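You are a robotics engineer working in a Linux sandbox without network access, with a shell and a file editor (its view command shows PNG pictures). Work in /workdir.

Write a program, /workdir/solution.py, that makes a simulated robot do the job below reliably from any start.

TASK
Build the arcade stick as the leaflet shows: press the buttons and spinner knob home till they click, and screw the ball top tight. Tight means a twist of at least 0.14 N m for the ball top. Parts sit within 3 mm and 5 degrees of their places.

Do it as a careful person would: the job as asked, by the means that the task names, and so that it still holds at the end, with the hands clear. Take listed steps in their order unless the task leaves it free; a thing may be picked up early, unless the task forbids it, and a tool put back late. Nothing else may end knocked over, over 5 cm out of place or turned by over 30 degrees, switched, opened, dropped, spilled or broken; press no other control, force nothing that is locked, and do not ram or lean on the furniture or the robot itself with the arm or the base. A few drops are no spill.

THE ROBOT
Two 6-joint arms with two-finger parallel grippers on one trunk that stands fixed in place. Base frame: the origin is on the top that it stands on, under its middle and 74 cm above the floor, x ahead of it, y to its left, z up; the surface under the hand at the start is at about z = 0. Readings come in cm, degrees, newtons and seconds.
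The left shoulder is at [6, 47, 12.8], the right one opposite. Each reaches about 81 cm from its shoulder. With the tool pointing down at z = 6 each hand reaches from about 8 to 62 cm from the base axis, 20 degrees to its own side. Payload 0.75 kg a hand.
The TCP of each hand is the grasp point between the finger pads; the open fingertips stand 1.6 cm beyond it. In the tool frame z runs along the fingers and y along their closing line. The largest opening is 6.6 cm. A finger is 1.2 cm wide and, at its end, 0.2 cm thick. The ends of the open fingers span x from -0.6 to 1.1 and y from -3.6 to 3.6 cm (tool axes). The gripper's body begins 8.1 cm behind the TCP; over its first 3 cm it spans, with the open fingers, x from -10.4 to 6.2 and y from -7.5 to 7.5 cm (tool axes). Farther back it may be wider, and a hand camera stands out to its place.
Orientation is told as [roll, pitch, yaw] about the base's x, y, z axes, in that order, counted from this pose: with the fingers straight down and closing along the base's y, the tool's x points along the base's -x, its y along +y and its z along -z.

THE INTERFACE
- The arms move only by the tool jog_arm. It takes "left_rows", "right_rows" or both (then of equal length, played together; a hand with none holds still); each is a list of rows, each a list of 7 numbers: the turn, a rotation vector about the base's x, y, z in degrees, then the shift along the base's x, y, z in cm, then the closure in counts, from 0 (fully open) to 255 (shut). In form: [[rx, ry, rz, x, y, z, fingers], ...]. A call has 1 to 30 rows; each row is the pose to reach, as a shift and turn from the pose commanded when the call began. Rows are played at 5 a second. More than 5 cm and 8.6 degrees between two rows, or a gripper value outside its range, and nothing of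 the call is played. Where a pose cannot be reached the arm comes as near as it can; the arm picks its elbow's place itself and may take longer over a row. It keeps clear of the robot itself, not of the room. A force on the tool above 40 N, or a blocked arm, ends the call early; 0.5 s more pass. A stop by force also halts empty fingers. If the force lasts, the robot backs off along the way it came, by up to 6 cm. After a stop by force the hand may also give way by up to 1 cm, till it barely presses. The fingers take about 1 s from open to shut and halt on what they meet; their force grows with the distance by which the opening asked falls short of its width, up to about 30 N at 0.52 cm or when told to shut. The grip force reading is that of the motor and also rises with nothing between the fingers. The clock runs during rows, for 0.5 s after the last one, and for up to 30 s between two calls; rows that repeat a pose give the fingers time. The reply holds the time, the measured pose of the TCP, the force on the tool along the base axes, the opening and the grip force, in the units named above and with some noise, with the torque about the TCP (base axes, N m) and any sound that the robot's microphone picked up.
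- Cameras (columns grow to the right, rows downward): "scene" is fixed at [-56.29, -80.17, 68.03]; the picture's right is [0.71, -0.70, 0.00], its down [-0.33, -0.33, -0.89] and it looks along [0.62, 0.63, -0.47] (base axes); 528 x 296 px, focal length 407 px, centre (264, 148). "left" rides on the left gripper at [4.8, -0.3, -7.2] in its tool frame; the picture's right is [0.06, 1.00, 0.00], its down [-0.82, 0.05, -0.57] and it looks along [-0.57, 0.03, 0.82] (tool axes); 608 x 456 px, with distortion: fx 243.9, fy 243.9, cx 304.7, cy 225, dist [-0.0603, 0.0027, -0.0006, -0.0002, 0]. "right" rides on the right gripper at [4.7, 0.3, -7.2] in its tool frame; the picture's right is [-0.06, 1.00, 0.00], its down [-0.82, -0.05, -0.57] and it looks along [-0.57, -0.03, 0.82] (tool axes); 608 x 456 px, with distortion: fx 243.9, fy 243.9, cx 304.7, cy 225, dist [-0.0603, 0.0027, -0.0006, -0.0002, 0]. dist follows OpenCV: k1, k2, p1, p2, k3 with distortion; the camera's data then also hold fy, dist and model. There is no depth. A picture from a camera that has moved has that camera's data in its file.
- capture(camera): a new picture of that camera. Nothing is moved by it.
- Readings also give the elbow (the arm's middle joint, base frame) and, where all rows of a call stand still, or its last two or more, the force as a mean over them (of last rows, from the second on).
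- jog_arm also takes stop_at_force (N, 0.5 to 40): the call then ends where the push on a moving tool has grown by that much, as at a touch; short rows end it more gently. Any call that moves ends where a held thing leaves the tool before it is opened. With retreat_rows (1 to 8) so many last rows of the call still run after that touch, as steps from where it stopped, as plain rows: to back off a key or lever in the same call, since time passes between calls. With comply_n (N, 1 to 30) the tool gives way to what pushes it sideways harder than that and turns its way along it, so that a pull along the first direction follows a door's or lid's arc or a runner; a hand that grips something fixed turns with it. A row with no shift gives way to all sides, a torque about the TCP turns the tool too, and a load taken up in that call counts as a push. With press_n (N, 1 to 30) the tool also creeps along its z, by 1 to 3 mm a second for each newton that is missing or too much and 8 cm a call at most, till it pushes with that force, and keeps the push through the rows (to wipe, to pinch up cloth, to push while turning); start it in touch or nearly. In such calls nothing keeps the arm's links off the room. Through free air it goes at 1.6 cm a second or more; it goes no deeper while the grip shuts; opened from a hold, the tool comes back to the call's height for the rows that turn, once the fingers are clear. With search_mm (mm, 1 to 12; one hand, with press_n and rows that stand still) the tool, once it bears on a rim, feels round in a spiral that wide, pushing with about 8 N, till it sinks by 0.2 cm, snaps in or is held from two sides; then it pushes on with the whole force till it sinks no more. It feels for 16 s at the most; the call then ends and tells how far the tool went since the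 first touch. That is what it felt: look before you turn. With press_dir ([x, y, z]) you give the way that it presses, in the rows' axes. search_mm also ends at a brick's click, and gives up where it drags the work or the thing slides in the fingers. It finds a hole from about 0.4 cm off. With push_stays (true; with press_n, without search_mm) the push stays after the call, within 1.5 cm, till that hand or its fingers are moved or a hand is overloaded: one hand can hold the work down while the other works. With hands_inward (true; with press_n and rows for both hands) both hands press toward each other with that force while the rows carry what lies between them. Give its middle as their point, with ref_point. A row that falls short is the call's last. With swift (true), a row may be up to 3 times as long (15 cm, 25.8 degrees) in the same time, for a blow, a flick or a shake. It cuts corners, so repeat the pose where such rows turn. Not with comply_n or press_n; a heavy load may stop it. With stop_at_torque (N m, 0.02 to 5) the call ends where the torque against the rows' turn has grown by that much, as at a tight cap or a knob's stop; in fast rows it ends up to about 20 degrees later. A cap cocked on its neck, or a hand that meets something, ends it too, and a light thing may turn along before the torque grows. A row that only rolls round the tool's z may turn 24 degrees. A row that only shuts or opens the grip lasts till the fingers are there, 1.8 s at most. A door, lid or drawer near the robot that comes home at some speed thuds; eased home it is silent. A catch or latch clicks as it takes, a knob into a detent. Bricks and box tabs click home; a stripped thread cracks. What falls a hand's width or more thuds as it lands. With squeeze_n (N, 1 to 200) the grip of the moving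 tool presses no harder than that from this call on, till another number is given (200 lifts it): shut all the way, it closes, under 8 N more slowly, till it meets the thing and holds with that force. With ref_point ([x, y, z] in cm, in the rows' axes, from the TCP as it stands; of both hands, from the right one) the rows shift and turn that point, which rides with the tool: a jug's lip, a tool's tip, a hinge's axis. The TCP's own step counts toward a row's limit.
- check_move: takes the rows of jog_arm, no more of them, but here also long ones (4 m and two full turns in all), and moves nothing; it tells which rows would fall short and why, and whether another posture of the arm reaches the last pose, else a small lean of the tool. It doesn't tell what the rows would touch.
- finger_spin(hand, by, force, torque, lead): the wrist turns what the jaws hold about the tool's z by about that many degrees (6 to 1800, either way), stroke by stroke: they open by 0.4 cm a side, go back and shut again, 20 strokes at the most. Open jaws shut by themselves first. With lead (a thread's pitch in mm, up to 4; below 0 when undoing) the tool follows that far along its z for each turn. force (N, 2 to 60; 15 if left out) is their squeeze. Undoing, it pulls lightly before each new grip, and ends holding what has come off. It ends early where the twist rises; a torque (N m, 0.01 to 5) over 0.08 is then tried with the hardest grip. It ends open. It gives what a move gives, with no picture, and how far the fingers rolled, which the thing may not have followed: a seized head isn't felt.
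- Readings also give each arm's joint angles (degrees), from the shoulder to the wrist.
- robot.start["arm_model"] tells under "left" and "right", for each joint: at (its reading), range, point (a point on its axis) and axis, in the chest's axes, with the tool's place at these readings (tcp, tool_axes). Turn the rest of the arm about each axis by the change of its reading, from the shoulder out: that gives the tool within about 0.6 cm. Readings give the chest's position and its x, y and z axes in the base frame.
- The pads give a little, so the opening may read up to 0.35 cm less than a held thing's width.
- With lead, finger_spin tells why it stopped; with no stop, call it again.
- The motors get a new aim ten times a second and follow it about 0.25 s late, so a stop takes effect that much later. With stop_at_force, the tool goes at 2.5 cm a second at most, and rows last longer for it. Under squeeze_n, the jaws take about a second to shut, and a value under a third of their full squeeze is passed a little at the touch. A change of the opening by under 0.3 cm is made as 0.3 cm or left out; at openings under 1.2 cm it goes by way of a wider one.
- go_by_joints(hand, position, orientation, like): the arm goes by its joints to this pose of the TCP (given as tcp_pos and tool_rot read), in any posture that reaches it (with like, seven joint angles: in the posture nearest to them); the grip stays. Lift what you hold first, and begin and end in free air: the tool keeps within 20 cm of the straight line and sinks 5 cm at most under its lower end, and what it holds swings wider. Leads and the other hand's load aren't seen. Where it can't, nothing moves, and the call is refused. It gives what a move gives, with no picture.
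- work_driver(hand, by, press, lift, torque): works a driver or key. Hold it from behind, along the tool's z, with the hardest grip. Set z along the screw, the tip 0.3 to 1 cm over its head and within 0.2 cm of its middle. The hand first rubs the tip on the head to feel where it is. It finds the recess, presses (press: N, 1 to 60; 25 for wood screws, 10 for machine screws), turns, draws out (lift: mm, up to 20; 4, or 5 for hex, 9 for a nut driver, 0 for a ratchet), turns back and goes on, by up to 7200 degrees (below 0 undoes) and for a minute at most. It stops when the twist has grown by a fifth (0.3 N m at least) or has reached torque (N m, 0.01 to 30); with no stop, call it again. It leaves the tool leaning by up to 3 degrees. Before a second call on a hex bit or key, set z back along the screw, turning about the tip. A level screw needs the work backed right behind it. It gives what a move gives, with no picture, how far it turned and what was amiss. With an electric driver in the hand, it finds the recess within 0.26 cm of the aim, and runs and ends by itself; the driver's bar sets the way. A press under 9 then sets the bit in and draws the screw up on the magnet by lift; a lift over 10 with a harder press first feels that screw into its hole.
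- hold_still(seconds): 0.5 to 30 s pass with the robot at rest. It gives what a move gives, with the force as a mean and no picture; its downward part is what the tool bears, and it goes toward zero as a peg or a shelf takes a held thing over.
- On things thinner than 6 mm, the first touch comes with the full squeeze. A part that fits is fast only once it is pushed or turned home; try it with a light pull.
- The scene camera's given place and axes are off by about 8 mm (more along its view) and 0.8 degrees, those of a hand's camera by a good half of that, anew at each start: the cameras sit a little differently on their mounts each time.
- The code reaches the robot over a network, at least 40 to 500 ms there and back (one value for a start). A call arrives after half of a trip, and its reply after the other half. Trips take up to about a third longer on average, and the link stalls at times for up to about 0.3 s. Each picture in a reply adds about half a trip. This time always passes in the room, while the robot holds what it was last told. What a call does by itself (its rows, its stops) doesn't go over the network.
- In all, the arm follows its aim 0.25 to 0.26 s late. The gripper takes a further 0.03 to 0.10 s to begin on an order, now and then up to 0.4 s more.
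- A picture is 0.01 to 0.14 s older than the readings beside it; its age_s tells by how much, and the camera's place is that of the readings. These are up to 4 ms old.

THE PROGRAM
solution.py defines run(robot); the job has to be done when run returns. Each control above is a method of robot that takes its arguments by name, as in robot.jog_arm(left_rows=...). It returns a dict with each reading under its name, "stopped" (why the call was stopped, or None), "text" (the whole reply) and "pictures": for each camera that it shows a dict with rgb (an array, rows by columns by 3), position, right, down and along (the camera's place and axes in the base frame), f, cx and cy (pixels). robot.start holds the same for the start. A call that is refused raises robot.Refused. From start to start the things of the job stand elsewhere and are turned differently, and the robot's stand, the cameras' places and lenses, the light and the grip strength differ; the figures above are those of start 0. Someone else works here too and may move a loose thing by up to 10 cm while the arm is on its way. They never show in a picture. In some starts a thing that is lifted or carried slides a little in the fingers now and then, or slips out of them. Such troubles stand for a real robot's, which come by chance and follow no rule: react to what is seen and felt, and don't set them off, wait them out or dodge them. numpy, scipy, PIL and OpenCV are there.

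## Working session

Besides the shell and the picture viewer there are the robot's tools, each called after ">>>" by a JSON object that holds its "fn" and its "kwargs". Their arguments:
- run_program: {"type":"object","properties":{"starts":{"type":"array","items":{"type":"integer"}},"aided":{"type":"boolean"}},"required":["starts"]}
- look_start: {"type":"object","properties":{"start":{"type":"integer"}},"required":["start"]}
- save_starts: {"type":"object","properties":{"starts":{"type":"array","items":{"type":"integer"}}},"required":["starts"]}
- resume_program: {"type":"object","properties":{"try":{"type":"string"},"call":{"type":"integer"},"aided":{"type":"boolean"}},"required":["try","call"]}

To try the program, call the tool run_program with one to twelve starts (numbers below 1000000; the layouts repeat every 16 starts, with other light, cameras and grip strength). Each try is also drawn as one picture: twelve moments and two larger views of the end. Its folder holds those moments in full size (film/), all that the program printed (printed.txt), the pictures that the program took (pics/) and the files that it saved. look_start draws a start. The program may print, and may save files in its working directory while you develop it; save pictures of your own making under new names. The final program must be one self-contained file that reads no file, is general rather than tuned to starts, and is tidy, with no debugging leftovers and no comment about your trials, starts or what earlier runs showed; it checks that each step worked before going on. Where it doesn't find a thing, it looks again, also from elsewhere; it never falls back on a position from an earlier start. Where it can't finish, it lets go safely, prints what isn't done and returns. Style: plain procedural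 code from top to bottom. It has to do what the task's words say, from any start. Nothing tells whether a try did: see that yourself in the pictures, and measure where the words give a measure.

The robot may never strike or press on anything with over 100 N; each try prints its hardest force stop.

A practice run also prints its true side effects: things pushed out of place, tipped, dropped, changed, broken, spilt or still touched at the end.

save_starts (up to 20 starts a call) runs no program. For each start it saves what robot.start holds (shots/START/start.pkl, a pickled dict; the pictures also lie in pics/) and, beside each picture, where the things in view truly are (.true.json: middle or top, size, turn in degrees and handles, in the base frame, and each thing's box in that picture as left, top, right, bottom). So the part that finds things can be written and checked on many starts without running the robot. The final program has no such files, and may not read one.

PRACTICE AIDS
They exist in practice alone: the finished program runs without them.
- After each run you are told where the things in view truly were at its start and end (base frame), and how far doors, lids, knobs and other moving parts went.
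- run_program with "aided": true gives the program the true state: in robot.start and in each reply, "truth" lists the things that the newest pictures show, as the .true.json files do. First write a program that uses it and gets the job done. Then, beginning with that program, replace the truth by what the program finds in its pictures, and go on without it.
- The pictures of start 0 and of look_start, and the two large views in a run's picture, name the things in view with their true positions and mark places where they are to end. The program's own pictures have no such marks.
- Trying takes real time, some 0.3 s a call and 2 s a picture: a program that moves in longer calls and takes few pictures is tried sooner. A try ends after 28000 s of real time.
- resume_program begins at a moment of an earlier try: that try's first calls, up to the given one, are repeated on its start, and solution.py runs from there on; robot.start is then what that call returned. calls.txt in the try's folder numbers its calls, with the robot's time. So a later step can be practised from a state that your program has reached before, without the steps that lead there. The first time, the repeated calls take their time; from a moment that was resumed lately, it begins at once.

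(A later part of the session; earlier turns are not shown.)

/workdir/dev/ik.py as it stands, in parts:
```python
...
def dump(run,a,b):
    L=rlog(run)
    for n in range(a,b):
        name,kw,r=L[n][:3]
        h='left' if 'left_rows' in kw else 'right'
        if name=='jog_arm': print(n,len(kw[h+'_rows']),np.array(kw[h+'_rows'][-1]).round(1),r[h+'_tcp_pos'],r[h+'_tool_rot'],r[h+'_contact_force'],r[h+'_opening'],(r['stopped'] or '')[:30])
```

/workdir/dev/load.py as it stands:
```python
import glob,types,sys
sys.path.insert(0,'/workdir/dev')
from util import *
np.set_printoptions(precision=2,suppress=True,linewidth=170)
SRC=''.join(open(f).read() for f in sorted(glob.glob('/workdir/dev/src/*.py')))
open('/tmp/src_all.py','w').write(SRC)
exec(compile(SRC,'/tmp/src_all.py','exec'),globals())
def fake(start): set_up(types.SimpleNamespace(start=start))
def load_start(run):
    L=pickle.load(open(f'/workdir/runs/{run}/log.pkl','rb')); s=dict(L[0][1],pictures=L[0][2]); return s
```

```bash
cd /workdir/dev; cat devlog.py; ./sy 028_start69 500 560 | grep -v 'stops so far' | head -70; ls /workdir/runs/028_start69
```

```text
# ---- development logging (not part of the final program)
import pickle, traceback, time, copy
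LOG = []
def say(*a):
    with open('say.txt', 'a') as f: print(*a, file=f)
def snapshot(): return copy.deepcopy({k: S[k] for k in S if k not in ('robot', 'reply')})
class Logged:
    def __init__(self, robot):
        self.robot, self.start, self.Refused, self.n = robot, robot.start, robot.Refused, 0
        self.keep('start', {}, robot.start)
    def keep(self, name, kw, r):
        pics = {c: dict(p, rgb=cv2.imencode('.jpg', p['rgb'], [1, 97, cv2.IMWRITE_JPEG_SAMPLING_FACTOR, cv2.IMWRITE_JPEG_SAMPLING_FACTOR_444])[1]) for c, p in (r.get('pictures') or {}).items()}
        LOG.append((name, kw, {k: v for k, v in r.items() if k != 'pictures'}, pics, pickle.dumps(snapshot()) if name == 'capture' else None))
        extra = [l[:200] for l in r['text'].split('\n') if l and not l.startswith(('left_', 'right_', 'chest', 'time_s', 'truth', 'left ', 'right '))]
        if extra and name not in ('capture', 'start'): say('      ', len(LOG) - 1, name, {k: v for k, v in kw.items() if 'rows' not in k and k != 'press_dir'}, *extra)
    def __getattr__(self, name):
        def f(**kw):
            r = getattr(self.robot, name)(**kw); self.n += 1
            self.keep(name, kw, r)
            return r
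        return f
def show(h, tag=''):
    r = S['reply']
    say(len(LOG) - 1, tag, 't', r['time_s'], np.round(tool_pose(h)[:3, 3], 2), 'F', r[h + '_contact_force'], 'open', r[h + '_opening'])
def truth(name=''):
    src = [l for l in LOG if l[2].get('truth')]
    return [t for t in src[-1][2]['truth'] if name in t['name']] if src else []
def near(p):
    c = sorted([t for t in truth() if t['size'][0] < 5], key=lambda t: norm(np.array(t['centre'][:2]) - p[:2]))
    return (c[0]['name'][:5], c[0]['centre'], c[0]['tilt']) if c else ''
def brief(p): return p and '%s %s %s L%g up%.2f m%.2f s%.0f v%.1f' % (p['colour'], p['kind'], np.round(middle_of(p), 1), p['level'], p['pose'][2, 2], p['match'], p['scale'], p['votes'])
def trace(name, text):
    f = globals()[name]
    def g(*a, **k):
        r = f(*a, **k); t = text(r, *a)
        if t is not None: say(len(LOG) - 1, '%.0fs' % S['reply']['time_s'], name, *t)
        return r
    globals()[name] = g
def tilt_of(T): return round(np.arcsin(-T[2, 0]) / DEG)
trace('survey', lambda r, n: [r, S['x'][48:] * [1, 1, 1 / DEG], None if S['leaflet'] is None else S['leaflet'][:2, 3], None if S['board'] is None else S['board'][:2, 3], *['\n    ' + brief(p) for p in S['parts']]])
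trace('choose', lambda r, *a: [a, brief(r)])
for _n in ('plan_carry', 'plan_turn'): trace(_n, lambda r, *a: [r and (r[0], 'tilt', tilt_of(r[1]), tilt_of(r[2]), 'side', round(r[1][2, 1], 1), 'roll', round(polar(r[0], r[1])[3] / DEG), round(polar(r[0], r[2])[3] / DEG), r[3]), round(S['cost'], 1)])
trace('see_hole', lambda r, v, b: [S['ball axis'], round(float(b['dark']), 2)])
trace('see_underside', lambda r, h: [r, S['held'][h]['grip'][:3, 2], 'lean %.0f' % (angle_between(held_pose(h)[:3, 2], UP) / DEG), truth('ball') and truth('ball')[0]['tilt']])
trace('pick_up', lambda r, h, p, T: ['OK' if r else 'FAIL', S['reply'][h + '_opening'], brief(S['held'][h]), near(middle_of(p))])
trace('see_held', lambda r, h, *a: ['ok' if r else 'FAIL', np.array(S['shares']), apply(S['held'][h]['grip'], [0, 0, GRIPS[S['held'][h]['kind']]['height']]), 'lean %.1f' % (angle_between(held_pose(h)[:3, 2], UP) / DEG), near(tool_pose(h)[:3, 3])])
trace('keep_case_in_sight', lambda r, v: None if r and 'agree' in v and v['agree'][1] > .8 * v['agree'][0] else ['ok' if r else 'FAIL', v.get('agree')])
trace('enter', lambda r, *a: ['OK' if r else 'FAIL', np.array(S.pop('entered', 0))])
trace('see_seated', lambda r, h, p, pl: ['OK' if r is not None else 'FAIL', np.array(S['seated']), near(seat_pose(pl, 0)[:3, 3])])
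trace('travel', lambda r, h, T: None if r else ['FAIL', h, T[:3, 3], tool_pose(h)[:3, 3]])
trace('press_home', lambda r, *a: ['OK' if r else 'FAIL'])
trace('look_near', lambda r, *a: [a])
trace('do_step', lambda r, *a: ['=====', 'OK' if r else 'FAIL', a])
_run = run
if 'SNAP' in globals():
    def _run(robot):
        st, reply = pickle.loads(__import__('base64').b64decode(SNAP))
        S.update({'ball axis': UP, 'ball guess': np.array([1.0, 0, 0])}, upset=set(), doubts=0, failed=[]); S.update(st); S.update(robot=robot, reply=reply); [p.setdefault('tries', 0) for p in S['parts'] + [x for x in S['held'].values() if x]]
        if 'resumed' in globals(): resumed()
        else:
            for step in STEPS:
                if step[2] not in S['fitted'] and not do_step(*step): break
        park(S['busy'])
def run(robot):
    np.set_printoptions(precision=2, suppress=True, linewidth=200, legacy='1.25')
    try: _run(Logged(robot))
    except Exception: say(traceback.format_exc()); print(traceback.format_exc()[-600:])
    pickle.dump(LOG, open('log.pkl', 'wb'))
trace('has_fallen', lambda r, *a: [r])
trace('take_back', lambda r, h, *a: [is_holding(h), S['reply'][h + '_opening']])
503 look_near (right, array([41.63, -1.21, 11.46]), orange)
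503 choose (small, orange, (back, 1)) orange small [20.8 26.6 1.2] L0 up1.00 m0.88 s7 v1.0
503 plan_carry (left, tilt, 14, 14, side, 0.0, roll, 4, -17, None) 3.3
513 pick_up OK 2.56 orange small [20.7 26.5 1.2] L0 up1.00 m0.82 s17 v1.0 (small, [20.2, 27.2, 4.0], 1)
515 see_held ok [0.96 0.96] [0.19 0.01 1.16] lean 0.9 (small, [42.3, -1.3, 9.8], 1)
518 see_held ok [0.94 0.94] [0.22 0.01 1.11] lean 0.8 (small, [41.7, -0.7, 6.8], 1)
518 keep_case_in_sight ok (101, 72)
527 see_held ok [0.92 0.92] [0.21 0.01 1.13] lean 1.0 (small, [42.1, -1.0, 6.8], 1)
527 keep_case_in_sight ok (107, 79)
527 enter FAIL [0.06 0.4 1.02]
530 see_held ok [0.94 0.94] [0.2 0.01 1.15] lean 0.7 (small, [41.9, -0.9, 9.2], 0)
530 keep_case_in_sight ok (154, 123)
533 see_held ok [0.91 0.91] [0.2 0.01 1.15] lean 0.3 (small, [41.7, -0.7, 8.0], 0)
533 keep_case_in_sight ok (130, 101)
542 see_held ok [0.59 0.72] [ 0.26 -0. 1.06] lean 9.3 (small, [41.8, -0.9, 6.3], 8)
542 keep_case_in_sight ok (96, 72)
542 enter OK [-0.46 0.12 9.26]
546 see_seated OK [0.2 0.02 1. ] (small, [41.8, -0.8, 5.3], 0)
557 press_home OK
557 do_step ===== OK (small, orange, (back, 1))
557 choose (small, orange, (back, 2)) None
calls.txt
film
film.png
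log.pkl
pics
printed.txt
say.txt
solution.py
```

```bash
cd /workdir/dev; cat ik.py; ./sy 028_start69 470 503 | grep -v 'stops so far' | head -40; grep -A12 '^599' /workdir/runs/028_start69/say.txt | grep -v 'stops so far' | cut -c1-150
```

```text
from load import *
def getlog(run): 
    L=pickle.load(open(f'/workdir/runs/{run}/log.pkl','rb'))
    for l in L:
        for p in l[3].values(): p['rgb']=cv2.imdecode(p['rgb'],1)
    return L
def start_of(L): return dict(L[0][2],pictures=L[0][3])
def joints(hand,T):
    axes,pts=joint_axes(hand,T);sh,el,wr=pts[0],pts[2],pts[3];side=axes[1];out=np.cross(side,UP)
    def ang(a,b,ax): return np.arctan2(np.cross(a,b)@ax,a@b)
    return np.array([np.arctan2(out[1],out[0]),ang(UP,el-sh,side),ang(el-sh,wr-el,side),ang(side,axes[4],axes[3]),ang(axes[3],T[:3,2],axes[4]),ang(axes[4],T[:3,1],T[:3,2])])
def views(run):
    L=getlog(run);fake(start_of(L));V={}
    for n,(name,kw,r,p,st) in enumerate(L):
        if name=='capture':
            S['x'],S['P']=st['x'].copy(),st['P'].copy();h=kw['camera'];v=make_view(h,p[h]);v['x'],v['P']=st['x'].copy(),st['P'].copy();v['truth']=r.get('truth');v['reply']=S['reply'];V[n]=v
        elif name!='start' and 'time_s' in r and 'left_tcp_pos' in r: S['reply']=r
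    return V
def use(v): S['x'],S['P']=v['x'].copy(),v['P'].copy();S['reply']=v['reply']
def draw(v,T,kind,size=360,w=None,extra=None):
    pts,_=outline(v,T,dict(kind=kind));px=project(v,apply(T,pts));c=(px.max(0)+px.min(0))/2;k=(w or 1.3)*np.ptp(px,axis=0).max()/2;s=size/2/k
    M=np.array([[s,0,size/2-s*c[0]],[0,s,size/2-s*c[1]]]);im=cv2.warpAffine(v['rgb'],M,(size,size),flags=cv2.INTER_CUBIC);im=(255*(im/255)**.65).astype(np.uint8)
    for q in px: cv2.circle(im,tuple(int(a*16) for a in M@[*q,1]),16,(0,255,0),-1,cv2.LINE_AA,4)
    if extra is not None:
        for q in extra: cv2.circle(im,tuple(int(a*16) for a in M@[*q,1]),16,(255,0,255),-1,cv2.LINE_AA,4)
    return im
survey_=survey
def survey(run,verbose=False):
    L=getlog(run);fake(start_of(L));V=[];tr={}
    for n,(name,kw,r,p,st) in enumerate(L):
        for t in r.get('truth') or []: tr[(t['name'],*t['centre'])]=t
        if name=='capture' and kw['camera']!='scene':
            v=make_view(kw['camera'],p[kw['camera']]);V.append(v);v['n']=n
            if len(V)%8==1: v['fingers']=see_fingers(v)
        elif 'left_tcp_pos' in r: S['reply']=r
    best=max((find_case(v)+(i,) for i,v in enumerate(V) if i%8 in(4,5)),key=lambda a:a[0])
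    S['x'][48:]=best[1];doubt_case(3,.1);order=[best[2]]+[i for i in range(len(V)) if i!=best[2]]
    ok={}
    for i in order+order:
        if not ok.get(i): forget_local_error(V[i]['hand'],V[i]['read']);ok[i]=see_case(V[i])
    for h in HANDS: S['x'][SLOT[h]][18:]=0
    if verbose: print(run,round(best[0],2),''.join('x' if ok[i] else '.' for i in range(len(V))),[v['fingers'] for v in V if 'fingers' in v],S['x'][48:]*[1,1,1/DEG],[(t['centre'],t['yaw']) for t in tr.values() if 'case' in t['name'] or 'leaf' in t['name']])
    return V,list(tr.values())
_L={}
def rlog(run):
    if run not in _L: _L.clear();_L[run]=pickle.load(open(f'/workdir/runs/{run}/log.pkl','rb'))
    return _L[run]
def at(run,n):
    """State and view at the last capture up to log entry n."""
    L=rlog(run)
    while L[n][0]!='capture': n-=1
    S.clear();S.update({'ball axis':UP},upset=set(),doubts=0,failed=[]);S.update(pickle.loads(L[n][4]));k=n
    while 'left_tcp_pos' not in L[k][2] or L[k][0]=='capture': k-=1
    S['reply']=L[k][2];h=L[n][1]['camera'];p=dict(L[n][3][h]);p['rgb']=cv2.imdecode(p['rgb'],1)
    v=make_view(h,p);v['n']=n;v['truth']=L[n][2].get('truth');return v
def caps(run,a=0,b=10**9): return [n for n,l in enumerate(rlog(run)) if l[0]=='capture' and a<=n<=b]
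def brief(p): return p and '%s %s %s L%g up%.2f m%.2f s%.0f' % (p['colour'], p['kind'], np.round(middle_of(p), 1), p['level'], p['pose'][2, 2], p['match'], p['scale'])
def overlay(v,parts=()):
    im=(255*(v['rgb']/255)**.7).astype(np.uint8)
    for p in parts:
        T=inverse(camera_pose(v))@p['pose']
        for q in project(v,apply(T,outline(v,T,p)[0])): cv2.circle(im,tuple(int(a) for a in q),1,(0,255,0),-1)
    cv2.putText(im,str(v.get('n')),(5,20),0,.7,(255,255,0),2);return im
def pics(run,ns,cols=4,scale=.6): sheet([overlay(at(run,n)) for n in ns],cols,scale=scale)
def resurvey(run,first=0):
    ns=caps(run,first)[:2*len(SURVEY)];V=[at(run,n) for n in ns];at(run,ns[-1])
    import ik;ik.tour=lambda r:V;ik.survey_.__globals__['tour']=lambda r:V
    return V,survey_(0)
def dump(run,a,b):
    L=rlog(run)
    for n in range(a,b):
        name,kw,r=L[n][:3]
        h='left' if 'left_rows' in kw else 'right'
        if name=='jog_arm': print(n,len(kw[h+'_rows']),np.array(kw[h+'_rows'][-1]).round(1),r[h+'_tcp_pos'],r[h+'_tool_rot'],r[h+'_contact_force'],r[h+'_opening'],(r['stopped'] or '')[:30])
479 pick_up OK 2.56 orange small [16.7 1.8 1. ] L0 up1.00 m0.92 s16 v1.0 (small, [16.5, 1.6, 4.8], 1)
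480 DROP (back, 1) [41.97 -0.88 12.5 ] 16 20
482 travel FAIL right [41.72 -1.17 11.26] [41.87 -0.86 15.12]
482 enter FAIL 0
485 see_seated FAIL [0.55 0. 0.14] (small, [41.8, 2.8, 5.2], 0)
486 has_fallen False
495 take_back False 4.21
503 look_near (right, array([41.63, -1.21, 11.46]), orange)
503 choose (small, orange, (back, 1)) orange small [20.8 26.6 1.2] L0 up1.00 m0.88 s7 v1.0
503 plan_carry (left, tilt, 14, 14, side, 0.0, roll, 4, -17, None) 3.3
599 1234s survey True [ 34.82   1.78 270.1 ] [51.93  7.41] [42.8  31.88] 
    red ball [41.2 40.6  1.6] L0 up1.00 m0.90 s7 v1.0 
    grey knob [28.4 38.2  0.9] L0 up1.00 m1.10 s7 v1.0 
    red washer [42.8 31.8  2.1] L2 up1.00 m1.00 s7 v1.0 
    white small [12.7 23.   1.2] L0 up1.00 m0.94 s7 v1.0 
    red sleeve [34.8 30.6  1.3] L0 up1.00 m0.75 s7 v1.0
599 1234s choose ('small', 'orange', ('back', 2)) None
```

View /workdir/runs/028_start69/film.png

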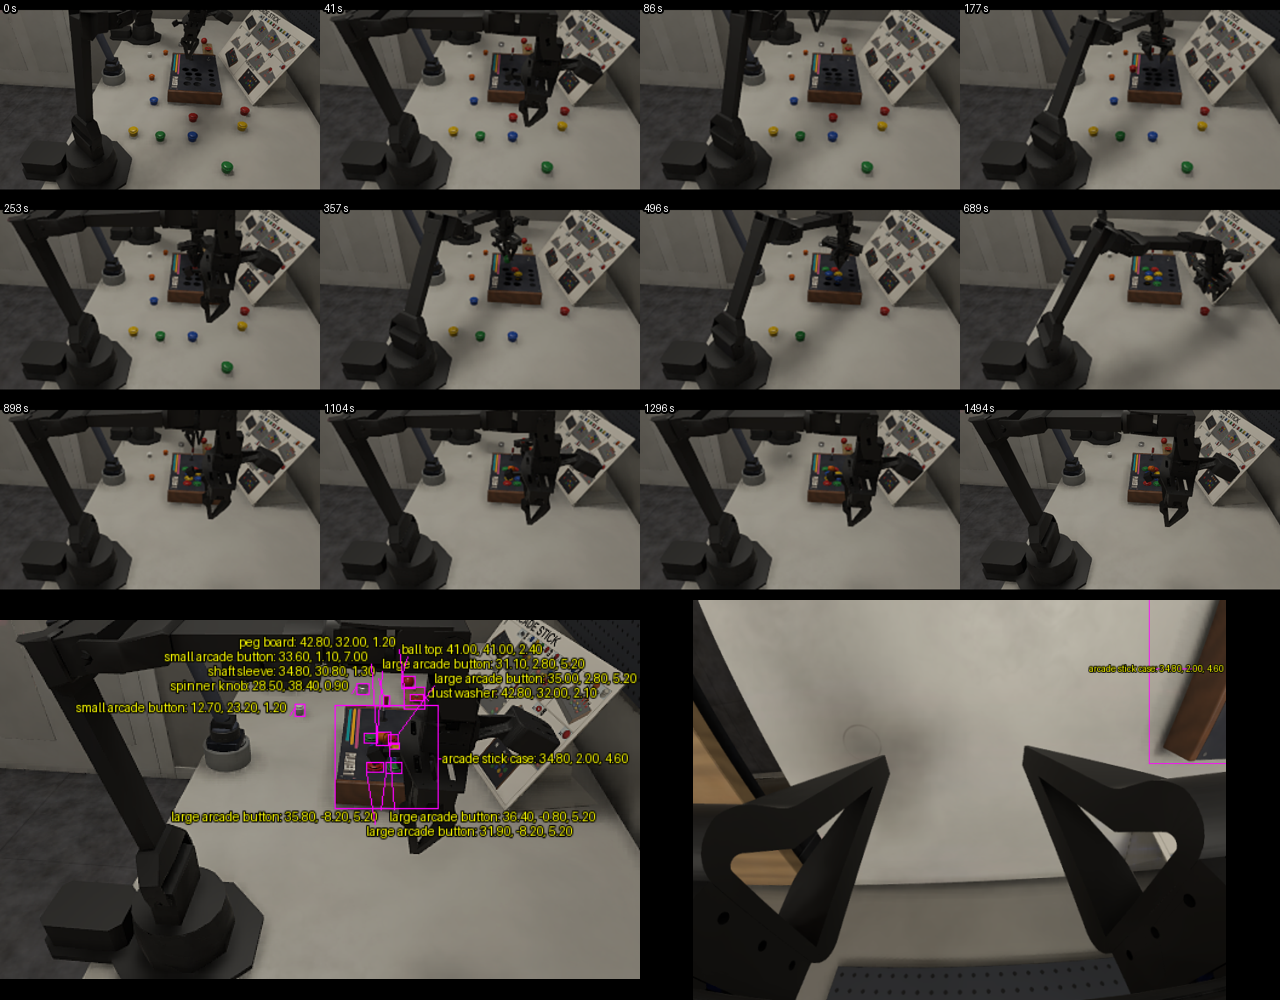

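```bash
cd /workdir/dev; cat src/20_vision.py src/22_outline.py src/24_room.py
```

```text
# ---------------------------------------------------------------- pictures

def project(view, points):
    """Pixels of points given in the camera's frame."""
    z = np.maximum(points[..., 2], 0.5)
    x, y = points[..., 0] / z, points[..., 1] / z
    k1, k2, p1, p2, k3 = view['dist']
    r2 = np.minimum(x * x + y * y, 5.0)
    gain = 1 + r2 * (k1 + r2 * (k2 + r2 * k3))
    return np.stack([view['f'] * (x * gain + 2 * p1 * x * y + p2 * (r2 + 2 * x * x)) + view['cx'],
                     view['fy'] * (y * gain + p1 * (r2 + 2 * y * y) + 2 * p2 * x * y) + view['cy']], -1)


def sight(view, pixels):
    """Directions of pixels in the camera's frame."""
    pixels = np.asarray(pixels, float)
    ray = np.concatenate([(pixels - [view['cx'], view['cy']]) / view['f'], np.ones_like(pixels[..., :1])], -1)
    for _ in range(12):
        ray[..., :2] += (pixels - project(view, ray)) / view['f']
    return unit(ray)


def camera_pose(view, x=None):
    return true_of(view['hand'], view['read'], x) @ mount(view['hand'], x)


def pixels_of(view, points):
    return project(view, apply(inverse(camera_pose(view)), points))


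def on_level(view, pixels, z):
    """Where the sight lines of pixels meet the height z."""
    camera = camera_pose(view)
    ray = sight(view, pixels) @ camera[:3, :3].T
    return camera[:3, 3] + ray * ((z - camera[2, 3]) / np.minimum(ray[..., 2], -1e-3))[..., None]


def sample(image, pixels, border=cv2.BORDER_REPLICATE):
    """The image's values at an array of pixels of any shape."""
    flat = pixels.reshape(-1, 2).astype(np.float32)
    grid = np.zeros((len(flat) // 1000 + 1, 1000, 2), np.float32)
    grid.reshape(-1, 2)[:len(flat)] = flat
    values = cv2.remap(image, grid, None, cv2.INTER_LINEAR, borderMode=border)
    return values.reshape(-1, *image.shape[2:])[:len(flat)].reshape(pixels.shape[:-1] + image.shape[2:])


def is_set(mask, pixels):
    return sample(mask, pixels, cv2.BORDER_CONSTANT) > 127


def paint(mask, pixels, value):
    hull = cv2.convexHull(np.clip(np.round(pixels), -3000, 3000).astype(np.int32).reshape(-1, 2))
    cv2.fillConvexPoly(mask, hull, value)


def shrunk(mask, pixels):
    return cv2.erode(mask, cv2.getStructuringElement(cv2.MORPH_ELLIPSE, (2 * pixels + 1,) * 2))


def finger_free(view):
    """The part of the picture that the fingers leave free."""
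    mask = np.full(view['image'].shape[:2], 255, np.uint8)
    to_camera = inverse(mount(view['hand']))
    for side in (-1, 1):
        for piece in FINGER_SHADOW:
            corners = (np.array(piece) + [0, view['opening'] / 2, 0]) * [1, side, 1]
            steps = np.linspace(0, 1, 6)[:, None, None]
            border = (corners * (1 - steps) + np.roll(corners, 1, 0) * steps).transpose(1, 0, 2)[:, ::-1]
            pixels = project(view, apply(to_camera, border.reshape(-1, 3)))
            cv2.fillPoly(mask, [np.round(pixels).astype(np.int32)], 0)
    mask[-25:] = 0
    return mask


def make_view(hand, picture):
    view = dict(picture, hand=hand, opening=S['reply'][hand + '_opening'], time=S['reply']['time_s'])
    view['read'] = picture_pose(picture) @ inverse(S['mount'][hand])
    view['image'] = cv2.GaussianBlur(picture['rgb'].astype(np.float32), (0, 0), 0.7)
    view['free'] = finger_free(view)
    forget_local_error(hand, view['read'])
    return view


# ---------------------------------------------------------------- fitting a model's edges to a picture

def find_edges(view, pixels, normals, tints, reach, either):
    """Along each normal, the offset and the strength of the clearest step of colour.

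    tints holds the direction in which the colour should step; where `either` is set, its sign is free.
    """
    steps = np.arange(-reach - 1.5, reach + 1.51, 0.5)
    along = normals[:, ::-1] * [1, -1]
    line = pixels[:, None] + steps[:, None] * normals[:, None]
    profile = sum(sample(view['image'], line + k * along[:, None]) for k in (-1.5, -0.5, 0.5, 1.5)) / 4
    level = np.einsum('nsc,nc->ns', profile, tints)
    rise, steps = level[:, 4:] - level[:, :-4], steps[2:-2]
    rise = np.where(either[:, None], np.abs(rise), rise)
    peaks = (rise[:, 1:-1] >= rise[:, :-2]) & (rise[:, 1:-1] > rise[:, 2:])
    k = np.argmax(peaks * rise[:, 1:-1] * np.exp(-0.5 * (steps[1:-1] / reach) ** 2), 1) + 1
    rows = np.arange(len(k))
    a, b, c = rise[rows, k - 1], rise[rows, k], rise[rows, k + 1]
    return steps[k] + 0.25 * np.clip((a - c) / np.minimum(a - 2 * b + c, -1e-6), -2, 2), b * peaks[rows, k - 1]


def outward_tint(colour):
    """The direction in which the picture's colour steps at the edge of a part."""
    rgb = np.array(COLOURS[colour], float)
    return -unit(rgb - rgb.mean() * (colour in HUES))


def pixel_slopes(view, T, points, normals):
    """How far each point moves along its normal in the picture, for small changes of the pose T."""
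    base = project(view, apply(T, points))
    moved = [project(view, apply(T @ offset(1e-4 * d), points)) for d in np.eye(6)]
    return np.stack([np.sum((m - base) * normals, 1) / 1e-4 for m in moved], 1)


def fit_edges(view, T, spread, edges_at, reaches, guess=None):
    """Refines the pose T of a model in the camera's frame; `spread` is T's covariance.

    edges_at(T) gives the visible edges: points, normals in the picture, tints and free signs.
    Returns the pose, its covariance, how many edge points were looked for and how many of them agree.
    """
    start, prior = T, np.linalg.inv(spread)
    T = T if guess is None else guess
    for reach in reaches:
        points, normals, tints, either = edges_at(T)
        if len(points) < 8:
            return start, spread, 0, 0
        pixels = project(view, apply(T, points))
        shift, strength = find_edges(view, pixels, normals, tints, reach, either)
        found = pixels + shift[:, None] * normals
        trust = np.clip((strength - 1.5) / 8, 0, 1) ** 2
        scale = max(reach / 5, 0.45)
        J = pixel_slopes(view, T, points, normals)
        for _ in range(6):
            miss = np.sum((project(view, apply(T, points)) - found) * normals, 1)
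            weight = trust / (1 + (miss / scale) ** 2) ** 1.5 / (2 * scale) ** 2
            information = J.T @ (J * weight[:, None]) + prior
            pull = J.T @ (weight * miss) + prior @ offset_of(inverse(start) @ T)
            T = T @ offset(-np.linalg.solve(information, pull))
    near = np.abs(miss) < np.maximum(0.9, 0.045 * view['f'] / apply(T, points)[:, 2])
    return T, np.linalg.inv(information), len(points), int(np.sum(near & (strength > 2.5)))


def picture_normals(view, T, points, outward, along):
    """Unit normals in the picture of edges that run `along` and have their outside towards `outward`."""
    pixels = project(view, apply(T, points))
    tangent = unit(project(view, apply(T, points + 0.02 * along)) - pixels)
    normals = tangent[:, ::-1] * [1, -1]
    side = np.sum(normals * (project(view, apply(T, points + 0.02 * outward)) - pixels), 1)
    return pixels, normals * np.where(side < 0, -1, 1)[:, None]


def reaches_for(view, T, spread, points, normals):
    """Ever narrower search ranges, beginning as wide as the pose's doubt asks."""
    J = pixel_slopes(view, T, points, normals)
    doubt = np.sqrt(np.percentile(np.einsum('ni,ij,nj->n', J, spread, J), 80))
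    return [r for r in (30, 22, 15, 10) if r < 3.5 * doubt] + [6, 4, 3]


# ---------------------------------------------------------------- the fingers in the picture

def finger_edges(view, T):
    points, along, outward = [], [], []
    for side in (-1, 1):
        for a, b, out, count in FINGER_EDGES:
            a, b = ((np.array(p) + [0, view['opening'] / 2, 0]) * [1, side, 1] for p in (a, b))
            points += list(np.linspace(a, b, count))
            along += [unit(b - a)] * count
            outward += [np.array(out) * [1, side, 1]] * count
    _, normals = picture_normals(view, T, np.array(points), np.array(outward), np.array(along))
    return np.array(points), normals, np.tile(unit([1, 1, 1]), (len(points), 1)), np.zeros(len(points), bool)


def see_fingers(view):
    """Learns where the camera sits on the hand from the fingers' outline."""
    def predict(x):
        return inverse(mount(view['hand'], x))
    T, spread = predict(S['x']), pose_spread(predict)
    reaches = reaches_for(view, T, spread, *finger_edges(view, T)[:2])
    seen, after, asked, agree = fit_edges(view, T, spread, lambda T: finger_edges(view, T), reaches)
    if agree < 0.85 * asked:
        return False
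    learn(predict, seen, spread, after)
    view['free'] = finger_free(view)
    return True


# ---------------------------------------------------------------- the case in the picture

def panel_marks():
    """Edges on the panel's face: point, outward direction, colour step, and how squarely it must face the eye."""
    marks = []

    def line(a, b, outward, tint, count, outline=False):
        marks.extend([*p, 0, *outward, 0, *unit(tint), -np.inf, 0 if outline else np.inf]
                     for p in np.linspace(a, b, count))

    for place, (u, v) in HOLES.items():
        rims = [(1.16 if place[0] == 'back' else 1.47, 0, unit([0.8, 0.9, 1.3]), -0.15, np.inf)]
        if place in S['fitted']:
            part = S['fitted'][place]
            radius, tint = SHAPES[part['kind']][1][0][0], outward_tint(part['colour'])
            rims = [(radius - 0.01, 0.21, tint, -0.7, 0.3), (radius - 0.03, 0.05, tint, 0.3, part['colour'] in HUES)]
        for radius, z, tint, least, most in rims:
            marks.extend([u + p[0], v + p[1], z, *unit(p), *tint, least, most] for p in ring(radius, 0, 20))
    for v, end, colour in STRIPES:
        for side in (-1, 1):
            line((-13.5, v + 0.343 * side), (end - 0.5, v + 0.343 * side), (0, side), -np.array(colour), 20)
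        line((end, v - 0.15), (end, v + 0.15), (1, 0), -np.array(colour), 4)
        if v > -8:
            line((-14.51, v - 0.15), (-14.51, v + 0.15), (-1, 0), -np.array(colour), 4)
    for side in (-1, 1):
        line((-14, 9.99 * side), (14, 9.99 * side), (0, side), (1, 1, 1), 26, outline=True)
        line((15.06 * side, -9), (15.06 * side, 9), (side, 0), (1, 0, -0.8), 14)
        line((16.19 * side, -9), (16.19 * side, 9), (side, 0), (0.3, 1, 1.3), 18, outline=True)
    for a, b, outward, count in LETTER_EDGES:
        line(a, b, outward, (-1, -1, -1), count)
    return np.array(marks)


def case_edges(view, T, marks, free):
    points, outward = marks[:, :3], marks[:, 3:6]
    pixels, normals = picture_normals(view, T, points, outward, np.cross(UP, outward))
    eye = inverse(T)[:3, 3]
    facing = np.sum((eye - points) * outward, 1) / eye[2]
    ok = (apply(T, points)[:, 2] > 3) & is_set(free, pixels) & (facing > marks[:, 9]) & (facing < marks[:, 10])
    return points[ok], normals[ok], marks[ok, 6:9], np.zeros(ok.sum(), bool)


def see_case(view, least=0.7):
    """Learns the case's place and the arm's errors from its edges. Tells whether they agree; None if few are in view."""
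    def predict(x):
        return inverse(camera_pose(view, x)) @ case_pose(x)
    marks, free = panel_marks(), shrunk(view['free'], 5)
    free[:4] = free[:, :4] = free[:, -4:] = 0
    for place, part in S['fitted'].items():
        piece = SHAPES[part['kind']][-1]
        home = seat_pose(place, SEATS[part['kind']]['home'])
        blank_out(view, free, apply(home, np.vstack([ring(radius, z, 16) for radius, z in piece])))
    T, spread = predict(S['x']), pose_spread(predict)
    points, normals = case_edges(view, T, marks, free)[:2]
    if len(points) < 25:
        return None
    reaches = reaches_for(view, T, spread, points, normals)
    seen, after, asked, agree = fit_edges(view, T, spread, lambda T: case_edges(view, T, marks, free), reaches)
    view['agree'] = asked, agree
    if asked < 18 or agree < least * asked:
        return False
    learn(predict, seen, spread, after)
    return True


def catch_case(view):
    """Sees the case with a hand whose errors are still unknown, from several guesses of those of its wrist."""
    wrist, before = np.arange(51)[SLOT[view['hand']]][3:5], S['x']
    for guess in sorted(itertools.product(np.array([0, -4, 4, -8, 8]) * DEG, repeat=2), key=norm):
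        S['x'] = before.copy()
        S['x'][wrist] += guess
        if see_case(view, 0.85):
            return True
    S['x'] = before
    return False


def find_case(view):
    """Searches a picture for the panel's three stripes. Returns how well they match, and the case's x, y and yaw."""
    scale = 3.0
    grid = np.stack(np.meshgrid(np.arange(-5, 65, 1 / scale), np.arange(-45, 45, 1 / scale), indexing='ij'), -1)
    pixels = pixels_of(view, np.concatenate([grid, np.full_like(grid[..., :1], PANEL_Z)], -1))
    top = sample(view['image'], pixels)
    tint = (top - top.mean(-1, keepdims=True)) / (top.mean(-1, keepdims=True) + 15)
    tint *= is_set(view['free'], pixels)[..., None]
    layers = [np.clip(tint @ unit(colour - np.mean(colour)), 0, 0.4).astype(np.float32) for _, _, colour in STRIPES]
    cells = np.stack(np.meshgrid(*[np.arange(-11, 11.01, 1 / scale)] * 2, indexing='ij'), -1)
    middle = np.array([-6.0, -7.8])
    best = (0, None)
    for yaw in np.arange(0, 360, 3) * DEG:
        u, v = (cells @ spin(yaw)[:2, :2] + middle).transpose(2, 0, 1)
        match = 1
        for layer, (at, end, _) in zip(layers, STRIPES):
            pattern = ((abs(v - at) < 0.45) & (u > -14.5) & (u < end)).astype(np.float32)
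            match = match * np.maximum(cv2.matchTemplate(layer, pattern / pattern.sum(), cv2.TM_CCORR), 0) / 0.4
        i, j = np.unravel_index(match.argmax(), match.shape)
        if match[i, j] ** (1 / 3) > best[0]:
            best = (match[i, j] ** (1 / 3), np.r_[grid[i, j] + 11 - spin(yaw)[:2, :2] @ middle, yaw])
    return best


# ---------------------------------------------------------------- a part in the picture

def hulls_of(view, T, part):
    """For each convex piece of a part at T in the camera's frame: its outline's points and their pixels.

    What is sunk into the panel is left out.
    """
    hulls = []
    for piece in SHAPES[part['kind']]:
        points = np.vstack([ring(radius, max(z, part.get('sunk', 0)), 48) for radius, z in piece])
        pixels = project(view, apply(T, points))
        order = cv2.convexHull(pixels.astype(np.float32), returnPoints=False)[:, 0]
        hulls.append((points[order], pixels[order]))
    return hulls


def outline(view, T, part):
    """Points all round a part's outline, and the outward normals there in the picture."""
    hulls = hulls_of(view, T, part)
    outward = [unit((np.roll(pixels, -1, 0) - pixels)[:, ::-1] * [1, -1]) for _, pixels in hulls]
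    all_points, all_normals = [], []
    for own, (points, pixels) in enumerate(hulls):
        lengths = np.linalg.norm(np.roll(pixels, -1, 0) - pixels, axis=1) + 1e-9
        ends = np.cumsum(lengths)
        at = np.linspace(0, ends[-1], int(np.clip(ends[-1] / 3, 24, 90)), endpoint=False)
        k = np.searchsorted(ends, at)
        between = points[k] + (np.roll(points, -1, 0) - points)[k] * (1 - (ends[k] - at) / lengths[k])[:, None]
        seen, keep = project(view, apply(T, between)), np.ones(len(at), bool)
        for other, (_, corners) in enumerate(hulls):
            if other != own:
                keep &= np.einsum('nkc,kc->nk', seen[:, None] - corners, outward[other]).max(1) > 0.3
        all_points.append(between[keep])
        all_normals.append(outward[own][k][keep])
    return np.vstack(all_points), np.vstack(all_normals)


def ring_normals(view, T, points):
    """Outward normals in the picture at points of rings round a part's axis."""
    outward = unit(points * [1, 1, 0])
    return picture_normals(view, T, points, outward, np.cross(UP, outward))[1]


def part_edges(view, T, part, free, close):
    """A part's edges for fit_edges. Once the fit is close, the outline's steps of colour are taken from the picture.

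    From close above, its crease counts too, and the knob's shiny top face stands in for its knurled upper outline.
    """
    points, normals = outline(view, T, part)
    eye = inverse(T)[:3, 3]
    detailed = part['kind'] in CREASES and norm(eye) < view['f'] / 18 and unit(eye - 2 * UP)[2] > 0.3
    if detailed and part['kind'] == 'knob':
        face, low = ring(*SHAPES['knob'][0][-1], 64), points[:, 2] < 1.55
        points, normals = np.vstack([points[low], face]), np.vstack([normals[low], ring_normals(view, T, face)])
    pixels = project(view, apply(T, points))
    tints = np.tile(outward_tint(part['colour']), (len(points), 1))
    if close:
        tints = unit(sample(view['image'], pixels + 2 * normals) - sample(view['image'], pixels - 2 * normals))
    either = np.full(len(points), part['colour'] not in HUES and not close)
    if detailed:
        radius, z, sign = CREASES[part['kind']]
        rim = apply(frame(spin(np.arctan2(eye[1], eye[0]))), ring(radius, z, 70)[np.arange(-15, 16)])
        points, normals = np.vstack([points, rim]), np.vstack([normals, ring_normals(view, T, rim)])
        tints = np.vstack([tints, np.tile(sign * unit([1, 1, 1]), (len(rim), 1))])
        either = np.r_[either, np.zeros(len(rim), bool)]
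    ok = is_set(free, project(view, apply(T, points)))
    return points[ok], normals[ok], tints[ok], either[ok]


def fit_part(view, T, spread, part, free):
    """Fits a part's outline. Returns its pose in the camera's frame, the covariance, and the share that agrees."""
    points, normals = outline(view, T, part)
    reaches = reaches_for(view, T, spread, points, normals)
    rough = fit_edges(view, T, spread, lambda T: part_edges(view, T, part, free, False), reaches)[0]
    T, after, asked, agree = fit_edges(view, T, spread, lambda T: part_edges(view, T, part, free, True), (2.5, 2), rough)
    return T, after, agree / max(asked, 0.5 * len(points))




# ---------------------------------------------------------------- the leaflet and the peg board

def grid_of(xs, ys, z):
    return np.stack(np.broadcast_arrays(xs[:, None], ys[None], float(z)), -1)


def box_points(low, high, count=5):
    return np.stack(np.meshgrid(*np.linspace(low, high, count).T), -1).reshape(-1, 3)


def blank_out(view, mask, points):
    """Clears from a mask what a convex body covers in the picture."""
    points = apply(inverse(camera_pose(view)), points)
    ahead = points[:, 2] > 0.4 * np.hypot(points[:, 0], points[:, 1])
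    if ahead.sum() > 2:
        paint(mask, project(view, points[ahead]), 0)


def find_leaflet(views):
    """Matches the leaflet's print on all the leaning planes ahead. Returns the match and the middle of its foot."""
    pattern = np.full((300, 420), 1.0, np.float32)
    for shade, corners in LEAFLET_PRINT:
        cv2.fillConvexPoly(pattern, np.int32(np.reshape(corners, (-1, 2)) * 10 + [210, 0]), shade)
    pattern = cv2.resize(pattern, (42, 30), interpolation=cv2.INTER_AREA)
    up, across = np.meshgrid(np.arange(30) + 0.5, np.arange(-60, 60) + 0.5, indexing='ij')
    face = np.stack([up * np.cos(LEAFLET_LEAN), -across, up * np.sin(LEAFLET_LEAN)], -1)
    shades = [cv2.GaussianBlur(view['image'].mean(-1), (0, 0), 2) for view in views]
    cameras = [inverse(camera_pose(view)) for view in views]
    best = (0, None)
    for yaw in np.arange(-30, 31, 2.5) * DEG:
        for distance in np.arange(32, 72, 0.7):
            T = frame(spin(yaw), spin(yaw) @ [distance, 0, 0])
            pixels = [project(view, apply(camera @ T, face)) for view, camera in zip(views, cameras)]
            seen = np.array([is_set(view['free'], p) for view, p in zip(views, pixels)])
            strip = np.sum(seen * [sample(shade, p) for shade, p in zip(shades, pixels)], 0) / (seen.sum(0) + 1e-3)
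            strip[~seen.any(0)] = strip.mean()
            match = cv2.matchTemplate(strip.astype(np.float32), pattern, cv2.TM_CCOEFF_NORMED)[0]
            if match.max() > best[0]:
                best = (match.max(), T @ frame(None, [0, 39 - match.argmax(), 0]))
    return best


def table_mask(view):
    """The part of the picture in which the table top may be seen."""
    mask = view['free'].copy()
    blank_out(view, mask, apply(case_pose(), box_points([-16.6, -10.4, -PANEL_Z], [16.6, 10.4, 0.2], 9)))
    if S['leaflet'] is not None:
        corners = box_points([-0.7, -22, 0], [20, 22, 27], 9)
        corners[:, 2] = np.minimum(corners[:, 2], (corners[:, 0] + 0.7) * np.tan(LEAFLET_LEAN))
        blank_out(view, mask, apply(S['leaflet'], corners))
    for x, y, radius, height in posts():
        blank_out(view, mask, np.vstack([ring(radius, z, 16) for z in (0, height)]) + [x, y, 0])
    return mask


def posts():
    """The robot's own feet as upright cylinders: x, y, radius and height."""
    return [(0, 0, 5.3, 9)] + [(*S['shoulder'][hand][:2], 9.5, 5) for hand in HANDS]


def balanced(view):
    """The picture's colours in units of the table's colour."""
    if 'balanced' not in view:
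        pixels = pixels_of(view, grid_of(np.arange(-5, 62.0), np.arange(-60, 60.0), 0))
        values = sample(view['image'], pixels[is_set(table_mask(view), pixels)])
        values = values[(values.min(1) > 0.6 * values.max(1)) & (values.min(1) > 40)]
        if len(values) > 150:
            S['table colour'][view['hand']] = np.median(values, 0)
        view['balanced'] = (view['image'] / S['table colour'][view['hand']]).astype(np.float32)
    return view['balanced']


def find_board(views, washer):
    """The pose of the wooden board, whose middle peg holds the washer."""
    def wood(T):
        points = apply(T, box_points([-9, -2, 1], [9, 2, 1], 8))
        total = 0
        for view in views:
            pixels = pixels_of(view, points)
            red, green, blue = sample(balanced(view), pixels).T
            total += np.sum(is_set(view['free'], pixels) & (blue < 0.72 * red) & (green > 0.65 * red))
        return total
    return max((frame(spin(yaw), washer[:3, 3] * [1, 1, 0]) for yaw in np.arange(0, 180, 4) * DEG), key=wood)
```

```bash
cd /workdir/dev; cat ed.py; ./sy 028_start71 0 9999 170 | grep -v 'stops so far' | grep -B4 -A4 -E 'force on|stop' | head -60; cat /workdir/runs/028_start71/printed.txt | tail -5
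```

```text
def sub(f, a, b):
    import glob
    f=glob.glob('/workdir/dev/src/'+f+'*')[0]
    s=open(f).read(); assert s.count(a)==1,(f,s.count(a),a); open(f,'w').write(s.replace(a,b))
def cut(f, a, b, new):
    import glob
    f=glob.glob('/workdir/dev/src/'+f+'*')[0]
    s=open(f).read(); i=s.index(a); j=s.index(b,i) if b else len(s); open(f,'w').write(s[:i]+new+s[j:])
```

```bash
cd /workdir/dev; grep -n -m3 'stops so far' /workdir/runs/028_start71/say.txt | cut -c1-400; grep -n -i 'stopped\|force on' /workdir/runs/028_start71/say.txt | grep -v 'stopped in row' | cut -c1-250 | head; python - <<'E'
import pickle
for run in ('028_start71','028_start69'):
    L=pickle.load(open(f'/workdir/runs/{run}/log.pkl','rb'))
    for n,l in enumerate(L):
        s=l[2].get('stopped')
        if s and ('force' in s or 'block' in s): print(run,n,l[0],{k:v for k,v in l[1].items() if 'rows' not in k},s[:150])
E
```

```text
26:       69 jog_arm {} stops so far: 1, the hardest at 40 N stopped in row 3 (left hand): the force on the tool passed its limit at 40 N (the readings are from after the stop); the commanded pose is now the measured one
27:       70 jog_arm {} stops so far: 1, the hardest at 40 N
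28:       71 jog_arm {} stops so far: 1, the hardest at 40 N
1258:       1126 finger_spin {'hand': 'left', 'by': -120, 'force': 15, 'torque': 0.25, 'lead': -1.0} stops so far: 2, the hardest at 40 N fingers rolled: 0.0 strokes: 0 stopped: the jaws are shut, and hold nothing
1555:       1404 finger_spin {'hand': 'left', 'by': 120, 'force': 15, 'torque': 0.25, 'lead': 1.0} stops so far: 2, the hardest at 40 N fingers rolled: 7.0 strokes: 2 stopped: the twist at the wrist rose to the torque asked for
028_start71 69 jog_arm {} stopped in row 3 (left hand): the force on the tool passed its limit at 40 N (the readings are from after the stop); the commanded pose is now the mea
028_start71 563 jog_arm {'press_n': 30, 'press_dir': [0.012431835086693436, -0.2535536276327562, -0.9672414421380482]} stopped in row 3 (right hand): the force on the tool passed its limit at 40 N (the readings are from after the stop); the commanded pose is now the me
028_start69 206 jog_arm {'press_n': 30, 'press_dir': [0.0845489422624581, -0.278345942888017, -0.9567523255465425]} stopped in row 7 (right hand): the force on the tool passed its limit at 40 N (the readings are from after the stop); the commanded pose is now the me
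```

```bash
cd /workdir/dev; sed -i "s/if l and not l.startswith(('left_', /if l and not l.startswith(('stops so far', 'left_', /" devlog.py; sed -i "s/^grep -v '^    \[a-z\]' \(.*\)say.txt |/grep -v '^    [a-z]' \1say.txt | sed 's,stops so far: [0-9]*. the hardest at [0-9]* N,,' | grep -v '{} *$' |/" sy; cat sy; ./sy 028_start71 50 85 | head -30; python - <<'E'
from ik import *
dump('028_start71',62,74)
dump('028_start71',555,570)
E
```

```text
#!/bin/bash
# sy run from to : compact log
grep -v '^    [a-z]' /workdir/runs/$1/say.txt | sed 's,stops so far: [0-9]*. the hardest at [0-9]* N,,' | grep -v '{} *$' | awk -v a=${2:-0} -v b=${3:-99999} '{n=$1+0; if(n>=a&&n<=b||n==0)print}' | sed 's/  */ /g; s/the [a-z]* tool went since the first touch/went/; s/stopped in row [0-9]* ([a-z]* hand)/stop/; s/jog_arm //; s/ [0-9]*s / /' | tr -d "'" | cut -c1-${4:-150}
55 pick_up OK 3.15 red large [ 9.5 13.2 1.2] L0 up1.00 m0.95 s18 v1.0 (large, [9.7, 14.0, 4.7], 1)
56 DROP (far, 0) [27.12 9.88 9.54] 17 17
58 travel FAIL left [27.43 10.19 11.34] [27.22 9.73 12.32]
58 enter FAIL 0
61 see_seated FAIL [0.43 0.05 0.49] (large, [27.8, 10.8, 6.4], 35)
62 has_fallen False
 69 {} stop: the force on the tool passed its limit at 40 N (the readings are from after the stop); the commanded pose is now the measured one
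71 take_back False 0.24
73 look_near (left, array([27.56, 10.2 , 12.04]), red)
73 choose (large, red, (far, 0)) red large [30.1 13.6 7.2] L5.5 up0.13 m0.86 s11 v0.4
73 plan_turn (left, tilt, -35, 49, side, 0.0, roll, -73, -104, array([48. , 34. , 0. , 0.2])) 2.6
83 pick_up OK 3.15 red large [30.1 13.6 7.1] L5.5 up0.12 m0.86 s17 v0.9 (large, [30.4, 14.0, 10.6], 84)
85 see_held ok [0.78 0.78] [ 0.31 -0.02 1.1 ] lean 3.2 (large, [48.4, 33.9, 6.5], 3)
63 10 [ 0.4  0.4 -0.1 -0.   0.2  0.4 69. ] [27.65, 10.08, 11.11] [2.4, 0.2, -62.8] [-0.7, 1.7, -0.4] 4.79 
64 2 [-0.8 -0.6  0.1  0.1 -0.3 -0.9 69. ] [28.03, 9.58, 10.8] [2.4, -1.4, -62.5] [0.5, -0.7, 2.0] 4.79 
65 3 [ 0.   0.   0.  -0.3  0.2 -1.6 69. ] [27.83, 9.85, 9.1] [2.4, -1.5, -62.2] [0.3, -0.5, 1.3] 4.79 
66 1 [ 0.6  0.3 -0.7 -0.1 -0.1 -0.5 69. ] [27.86, 9.79, 8.49] [2.4, -1.0, -62.8] [-0.2, 0.2, 0.6] 4.79 
67 1 [ 0.   0.   0.  -0.1 -0.  -0.3 69. ] [27.8, 9.73, 8.29] [2.3, -1.0, -63.0] [0.0, -0.4, 0.8] 4.79 
68 6 [  0.   0.   0.   0.   0.   0. 253.] [27.94, 9.71, 8.73] [2.5, -1.7, -62.5] [0.1, 1.3, 10.6] 2.13 
69 6 [  0.    0.    0.    0.    0.    3.5 253. ] [28.39, 9.94, 9.63] [2.8, -1.9, -62.0] [1.2, 2.7, 5.9] 0.24 stopped in row 3 (left hand): 
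70 5 [  0.    0.    0.    0.    0.    2.6 253. ] [27.86, 9.9, 10.87] [2.8, -0.5, -62.3] [0.6, 0.4, -2.2] 0.24 
71 3 [  0.    0.    0.    0.    0.    1.4 253. ] [27.87, 9.84, 12.17] [2.8, -0.5, -62.3] [0.2, -0.7, -3.0] 0.24 
72 13 [-0.4  0.   0.5 -2.9  5.3  8.   0. ] [25.23, 14.46, 20.94] [2.4, -2.0, -62.1] [1.9, -3.6, 0.8] 6.58 
555 5 [  1.9  -0.8   0.1   0.2  -0.8  -2.7 253. ] [23.98, -0.23, 10.07] [2.8, 1.1, 41.0] [1.1, 3.8, 4.8] 0.0 
556 2 [  0.4  -0.3  -0.5   0.4  -0.3  -0.4 253. ] [23.97, -0.27, 10.07] [3.6, 0.1, 41.1] [0.3, 4.8, 6.1] 0.0 
557 2 [ -0.8  -0.1  -0.7   0.4  -0.3  -0.9 253. ] [23.97, -0.28, 10.07] [3.8, -0.4, 41.1] [-1.3, 3.7, 11.6] 0.0 
558 3 [ -1.3   0.2  -0.8   0.4  -0.3  -1.2 253. ] [23.97, -0.28, 10.05] [3.7, -0.6, 41.0] [-5.5, 0.2, 17.8] 0.0 
559 7 [  0.   0.   0.   0.   0.   0. 253.] [24.0, -0.25, 10.06] [3.2, 0.2, 40.6] [-4.1, 0.5, 7.5] 0.0 
560 7 [  0.   0.   0.   0.   0.   0. 253.] [24.15, -0.16, 10.07] [3.1, -0.3, 40.6] [-2.2, 3.5, 14.7] 0.0 
561 7 [  0.   0.   0.   0.   0.   0. 253.] [24.16, -0.17, 10.07] [3.5, -1.1, 40.5] [-3.5, 3.3, 22.2] 0.0 
562 7 [  0.   0.   0.   0.   0.   0. 253.] [24.25, -0.17, 10.09] [3.8, -1.7, 40.6] [-2.6, 1.7, 26.1] 0.0 
563 7 [  0.   0.   0.   0.   0.   0. 253.] [24.77, -0.3, 10.08] [3.7, -2.2, 40.2] [0.6, 0.1, 0.3] 0.0 stopped in row 3 (right hand):
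564 7 [  0.   0.   0.   0.   0.   0. 253.] [24.87, -0.31, 9.86] [5.5, -5.7, 40.3] [0.0, -1.6, 30.0] 0.0 
565 6 [  0.   0.   0.   0.   0.   0. 253.] [24.72, -0.53, 9.83] [4.1, -2.9, 40.6] [-0.2, -1.9, 1.9] 0.0 
566 6 [  0.    0.    0.    0.    0.    3.5 253. ] [24.5, -0.71, 11.85] [3.3, -1.1, 40.7] [-0.7, -0.4, -1.1] 0.0 
567 3 [  0.    0.    0.    0.    0.    1.5 253. ] [24.54, -0.61, 13.2] [3.3, -1.0, 40.8] [0.0, -0.1, -1.9] 0.0 
568 6 [ 0.  0.  0.  0.  0.  0. 69.] [24.54, -0.57, 13.31] [3.3, -1.1, 40.5] [1.1, 0.3, -1.5] 4.83 
569 6 [  0.   0.   0.   0.   0.   0. 253.] [24.58, -0.6, 13.35] [3.2, -1.2, 40.5] [1.5, 1.3, -0.2] 0.0 
```

```bash
cd /workdir/dev; ./sy 028_start71 535 600 | head -30; ./sy 028_start69 185 225 | head -20
```

```text
536 travel FAIL right [24.27 -0.54 11.32] [24.48 -0.48 13.26]
536 enter FAIL 0
539 see_seated OK [0.09 0.06 0.73] (large, [24.4, -0.5, 6.4], 127)
 545 {press_n: 8} 
 546 {press_n: 14} 
 547 {press_n: 20} 
 548 {press_n: 25} 
 549 {press_n: 30} 
 550 {press_n: 30} 
 551 {press_n: 1} 
553 press_home FAIL
 559 {press_n: 8} 
 560 {press_n: 14} 
 561 {press_n: 20} 
 562 {press_n: 25} 
 563 {press_n: 30} stop: the force on the tool passed its limit at 40 N (the readings are from after the stop); the commanded pose is now the measured
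 564 {press_n: 30} 
 565 {press_n: 1} 
568 press_home FAIL
 574 {press_n: 8} 
 575 {press_n: 14} 
 576 {press_n: 20} 
 577 {press_n: 25} 
 578 {press_n: 30} 
 579 {press_n: 30} 
 580 {press_n: 1} 
583 press_home FAIL
591 take_back True 2.83
593 see_held ok [0.44 0.52] [ 0.15 -0. 1.59] lean 24.3 (large, [24.7, -13.6, 6.3], 158)
190 pick_up OK 3.17 blue large [ 19.6 -15.2 1.1] L0 up1.00 m0.92 s14 v1.0 (large, [19.3, -15.4, 3.8], 1)
191 DROP (near, 1) [32.66 -0.92 10.79] 22 24
193 travel FAIL right [32.56 -1.1 11.4 ] [32.73 -0.85 13.68]
193 enter FAIL 0
196 see_seated OK [0.46 0.03 0.58] (large, [32.3, -0.8, 6.3], 31)
 206 {press_n: 30} heard: snap stop: the force on the tool passed its limit at 40 N (the readings are from after the stop); the commanded pose is now 
 207 {press_n: 1} 
210 press_home OK
210 do_step ===== OK (large, blue, (near, 1))
210 choose (large, blue, (far, 2)) blue large [ 34.4 -32.6 1.2] L0 up1.00 m0.93 s7 v1.0
210 plan_carry (right, tilt, 7, 7, side, 0.0, roll, 3, 6, None) 0.4
219 pick_up OK 3.17 blue large [ 34.5 -32.7 1.2] L0 up1.00 m0.91 s15 v1.0 (large, [33.9, -32.8, 3.9], 1)
221 see_held ok [0.81 0.81] [ 0.21 -0.01 0.89] lean 0.9 (large, [37.0, -4.6, 10.5], 1)
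224 see_held ok [0.92 0.92] [ 0.23 -0.01 0.82] lean 0.6 (large, [36.3, -4.7, 7.8], 1)
```

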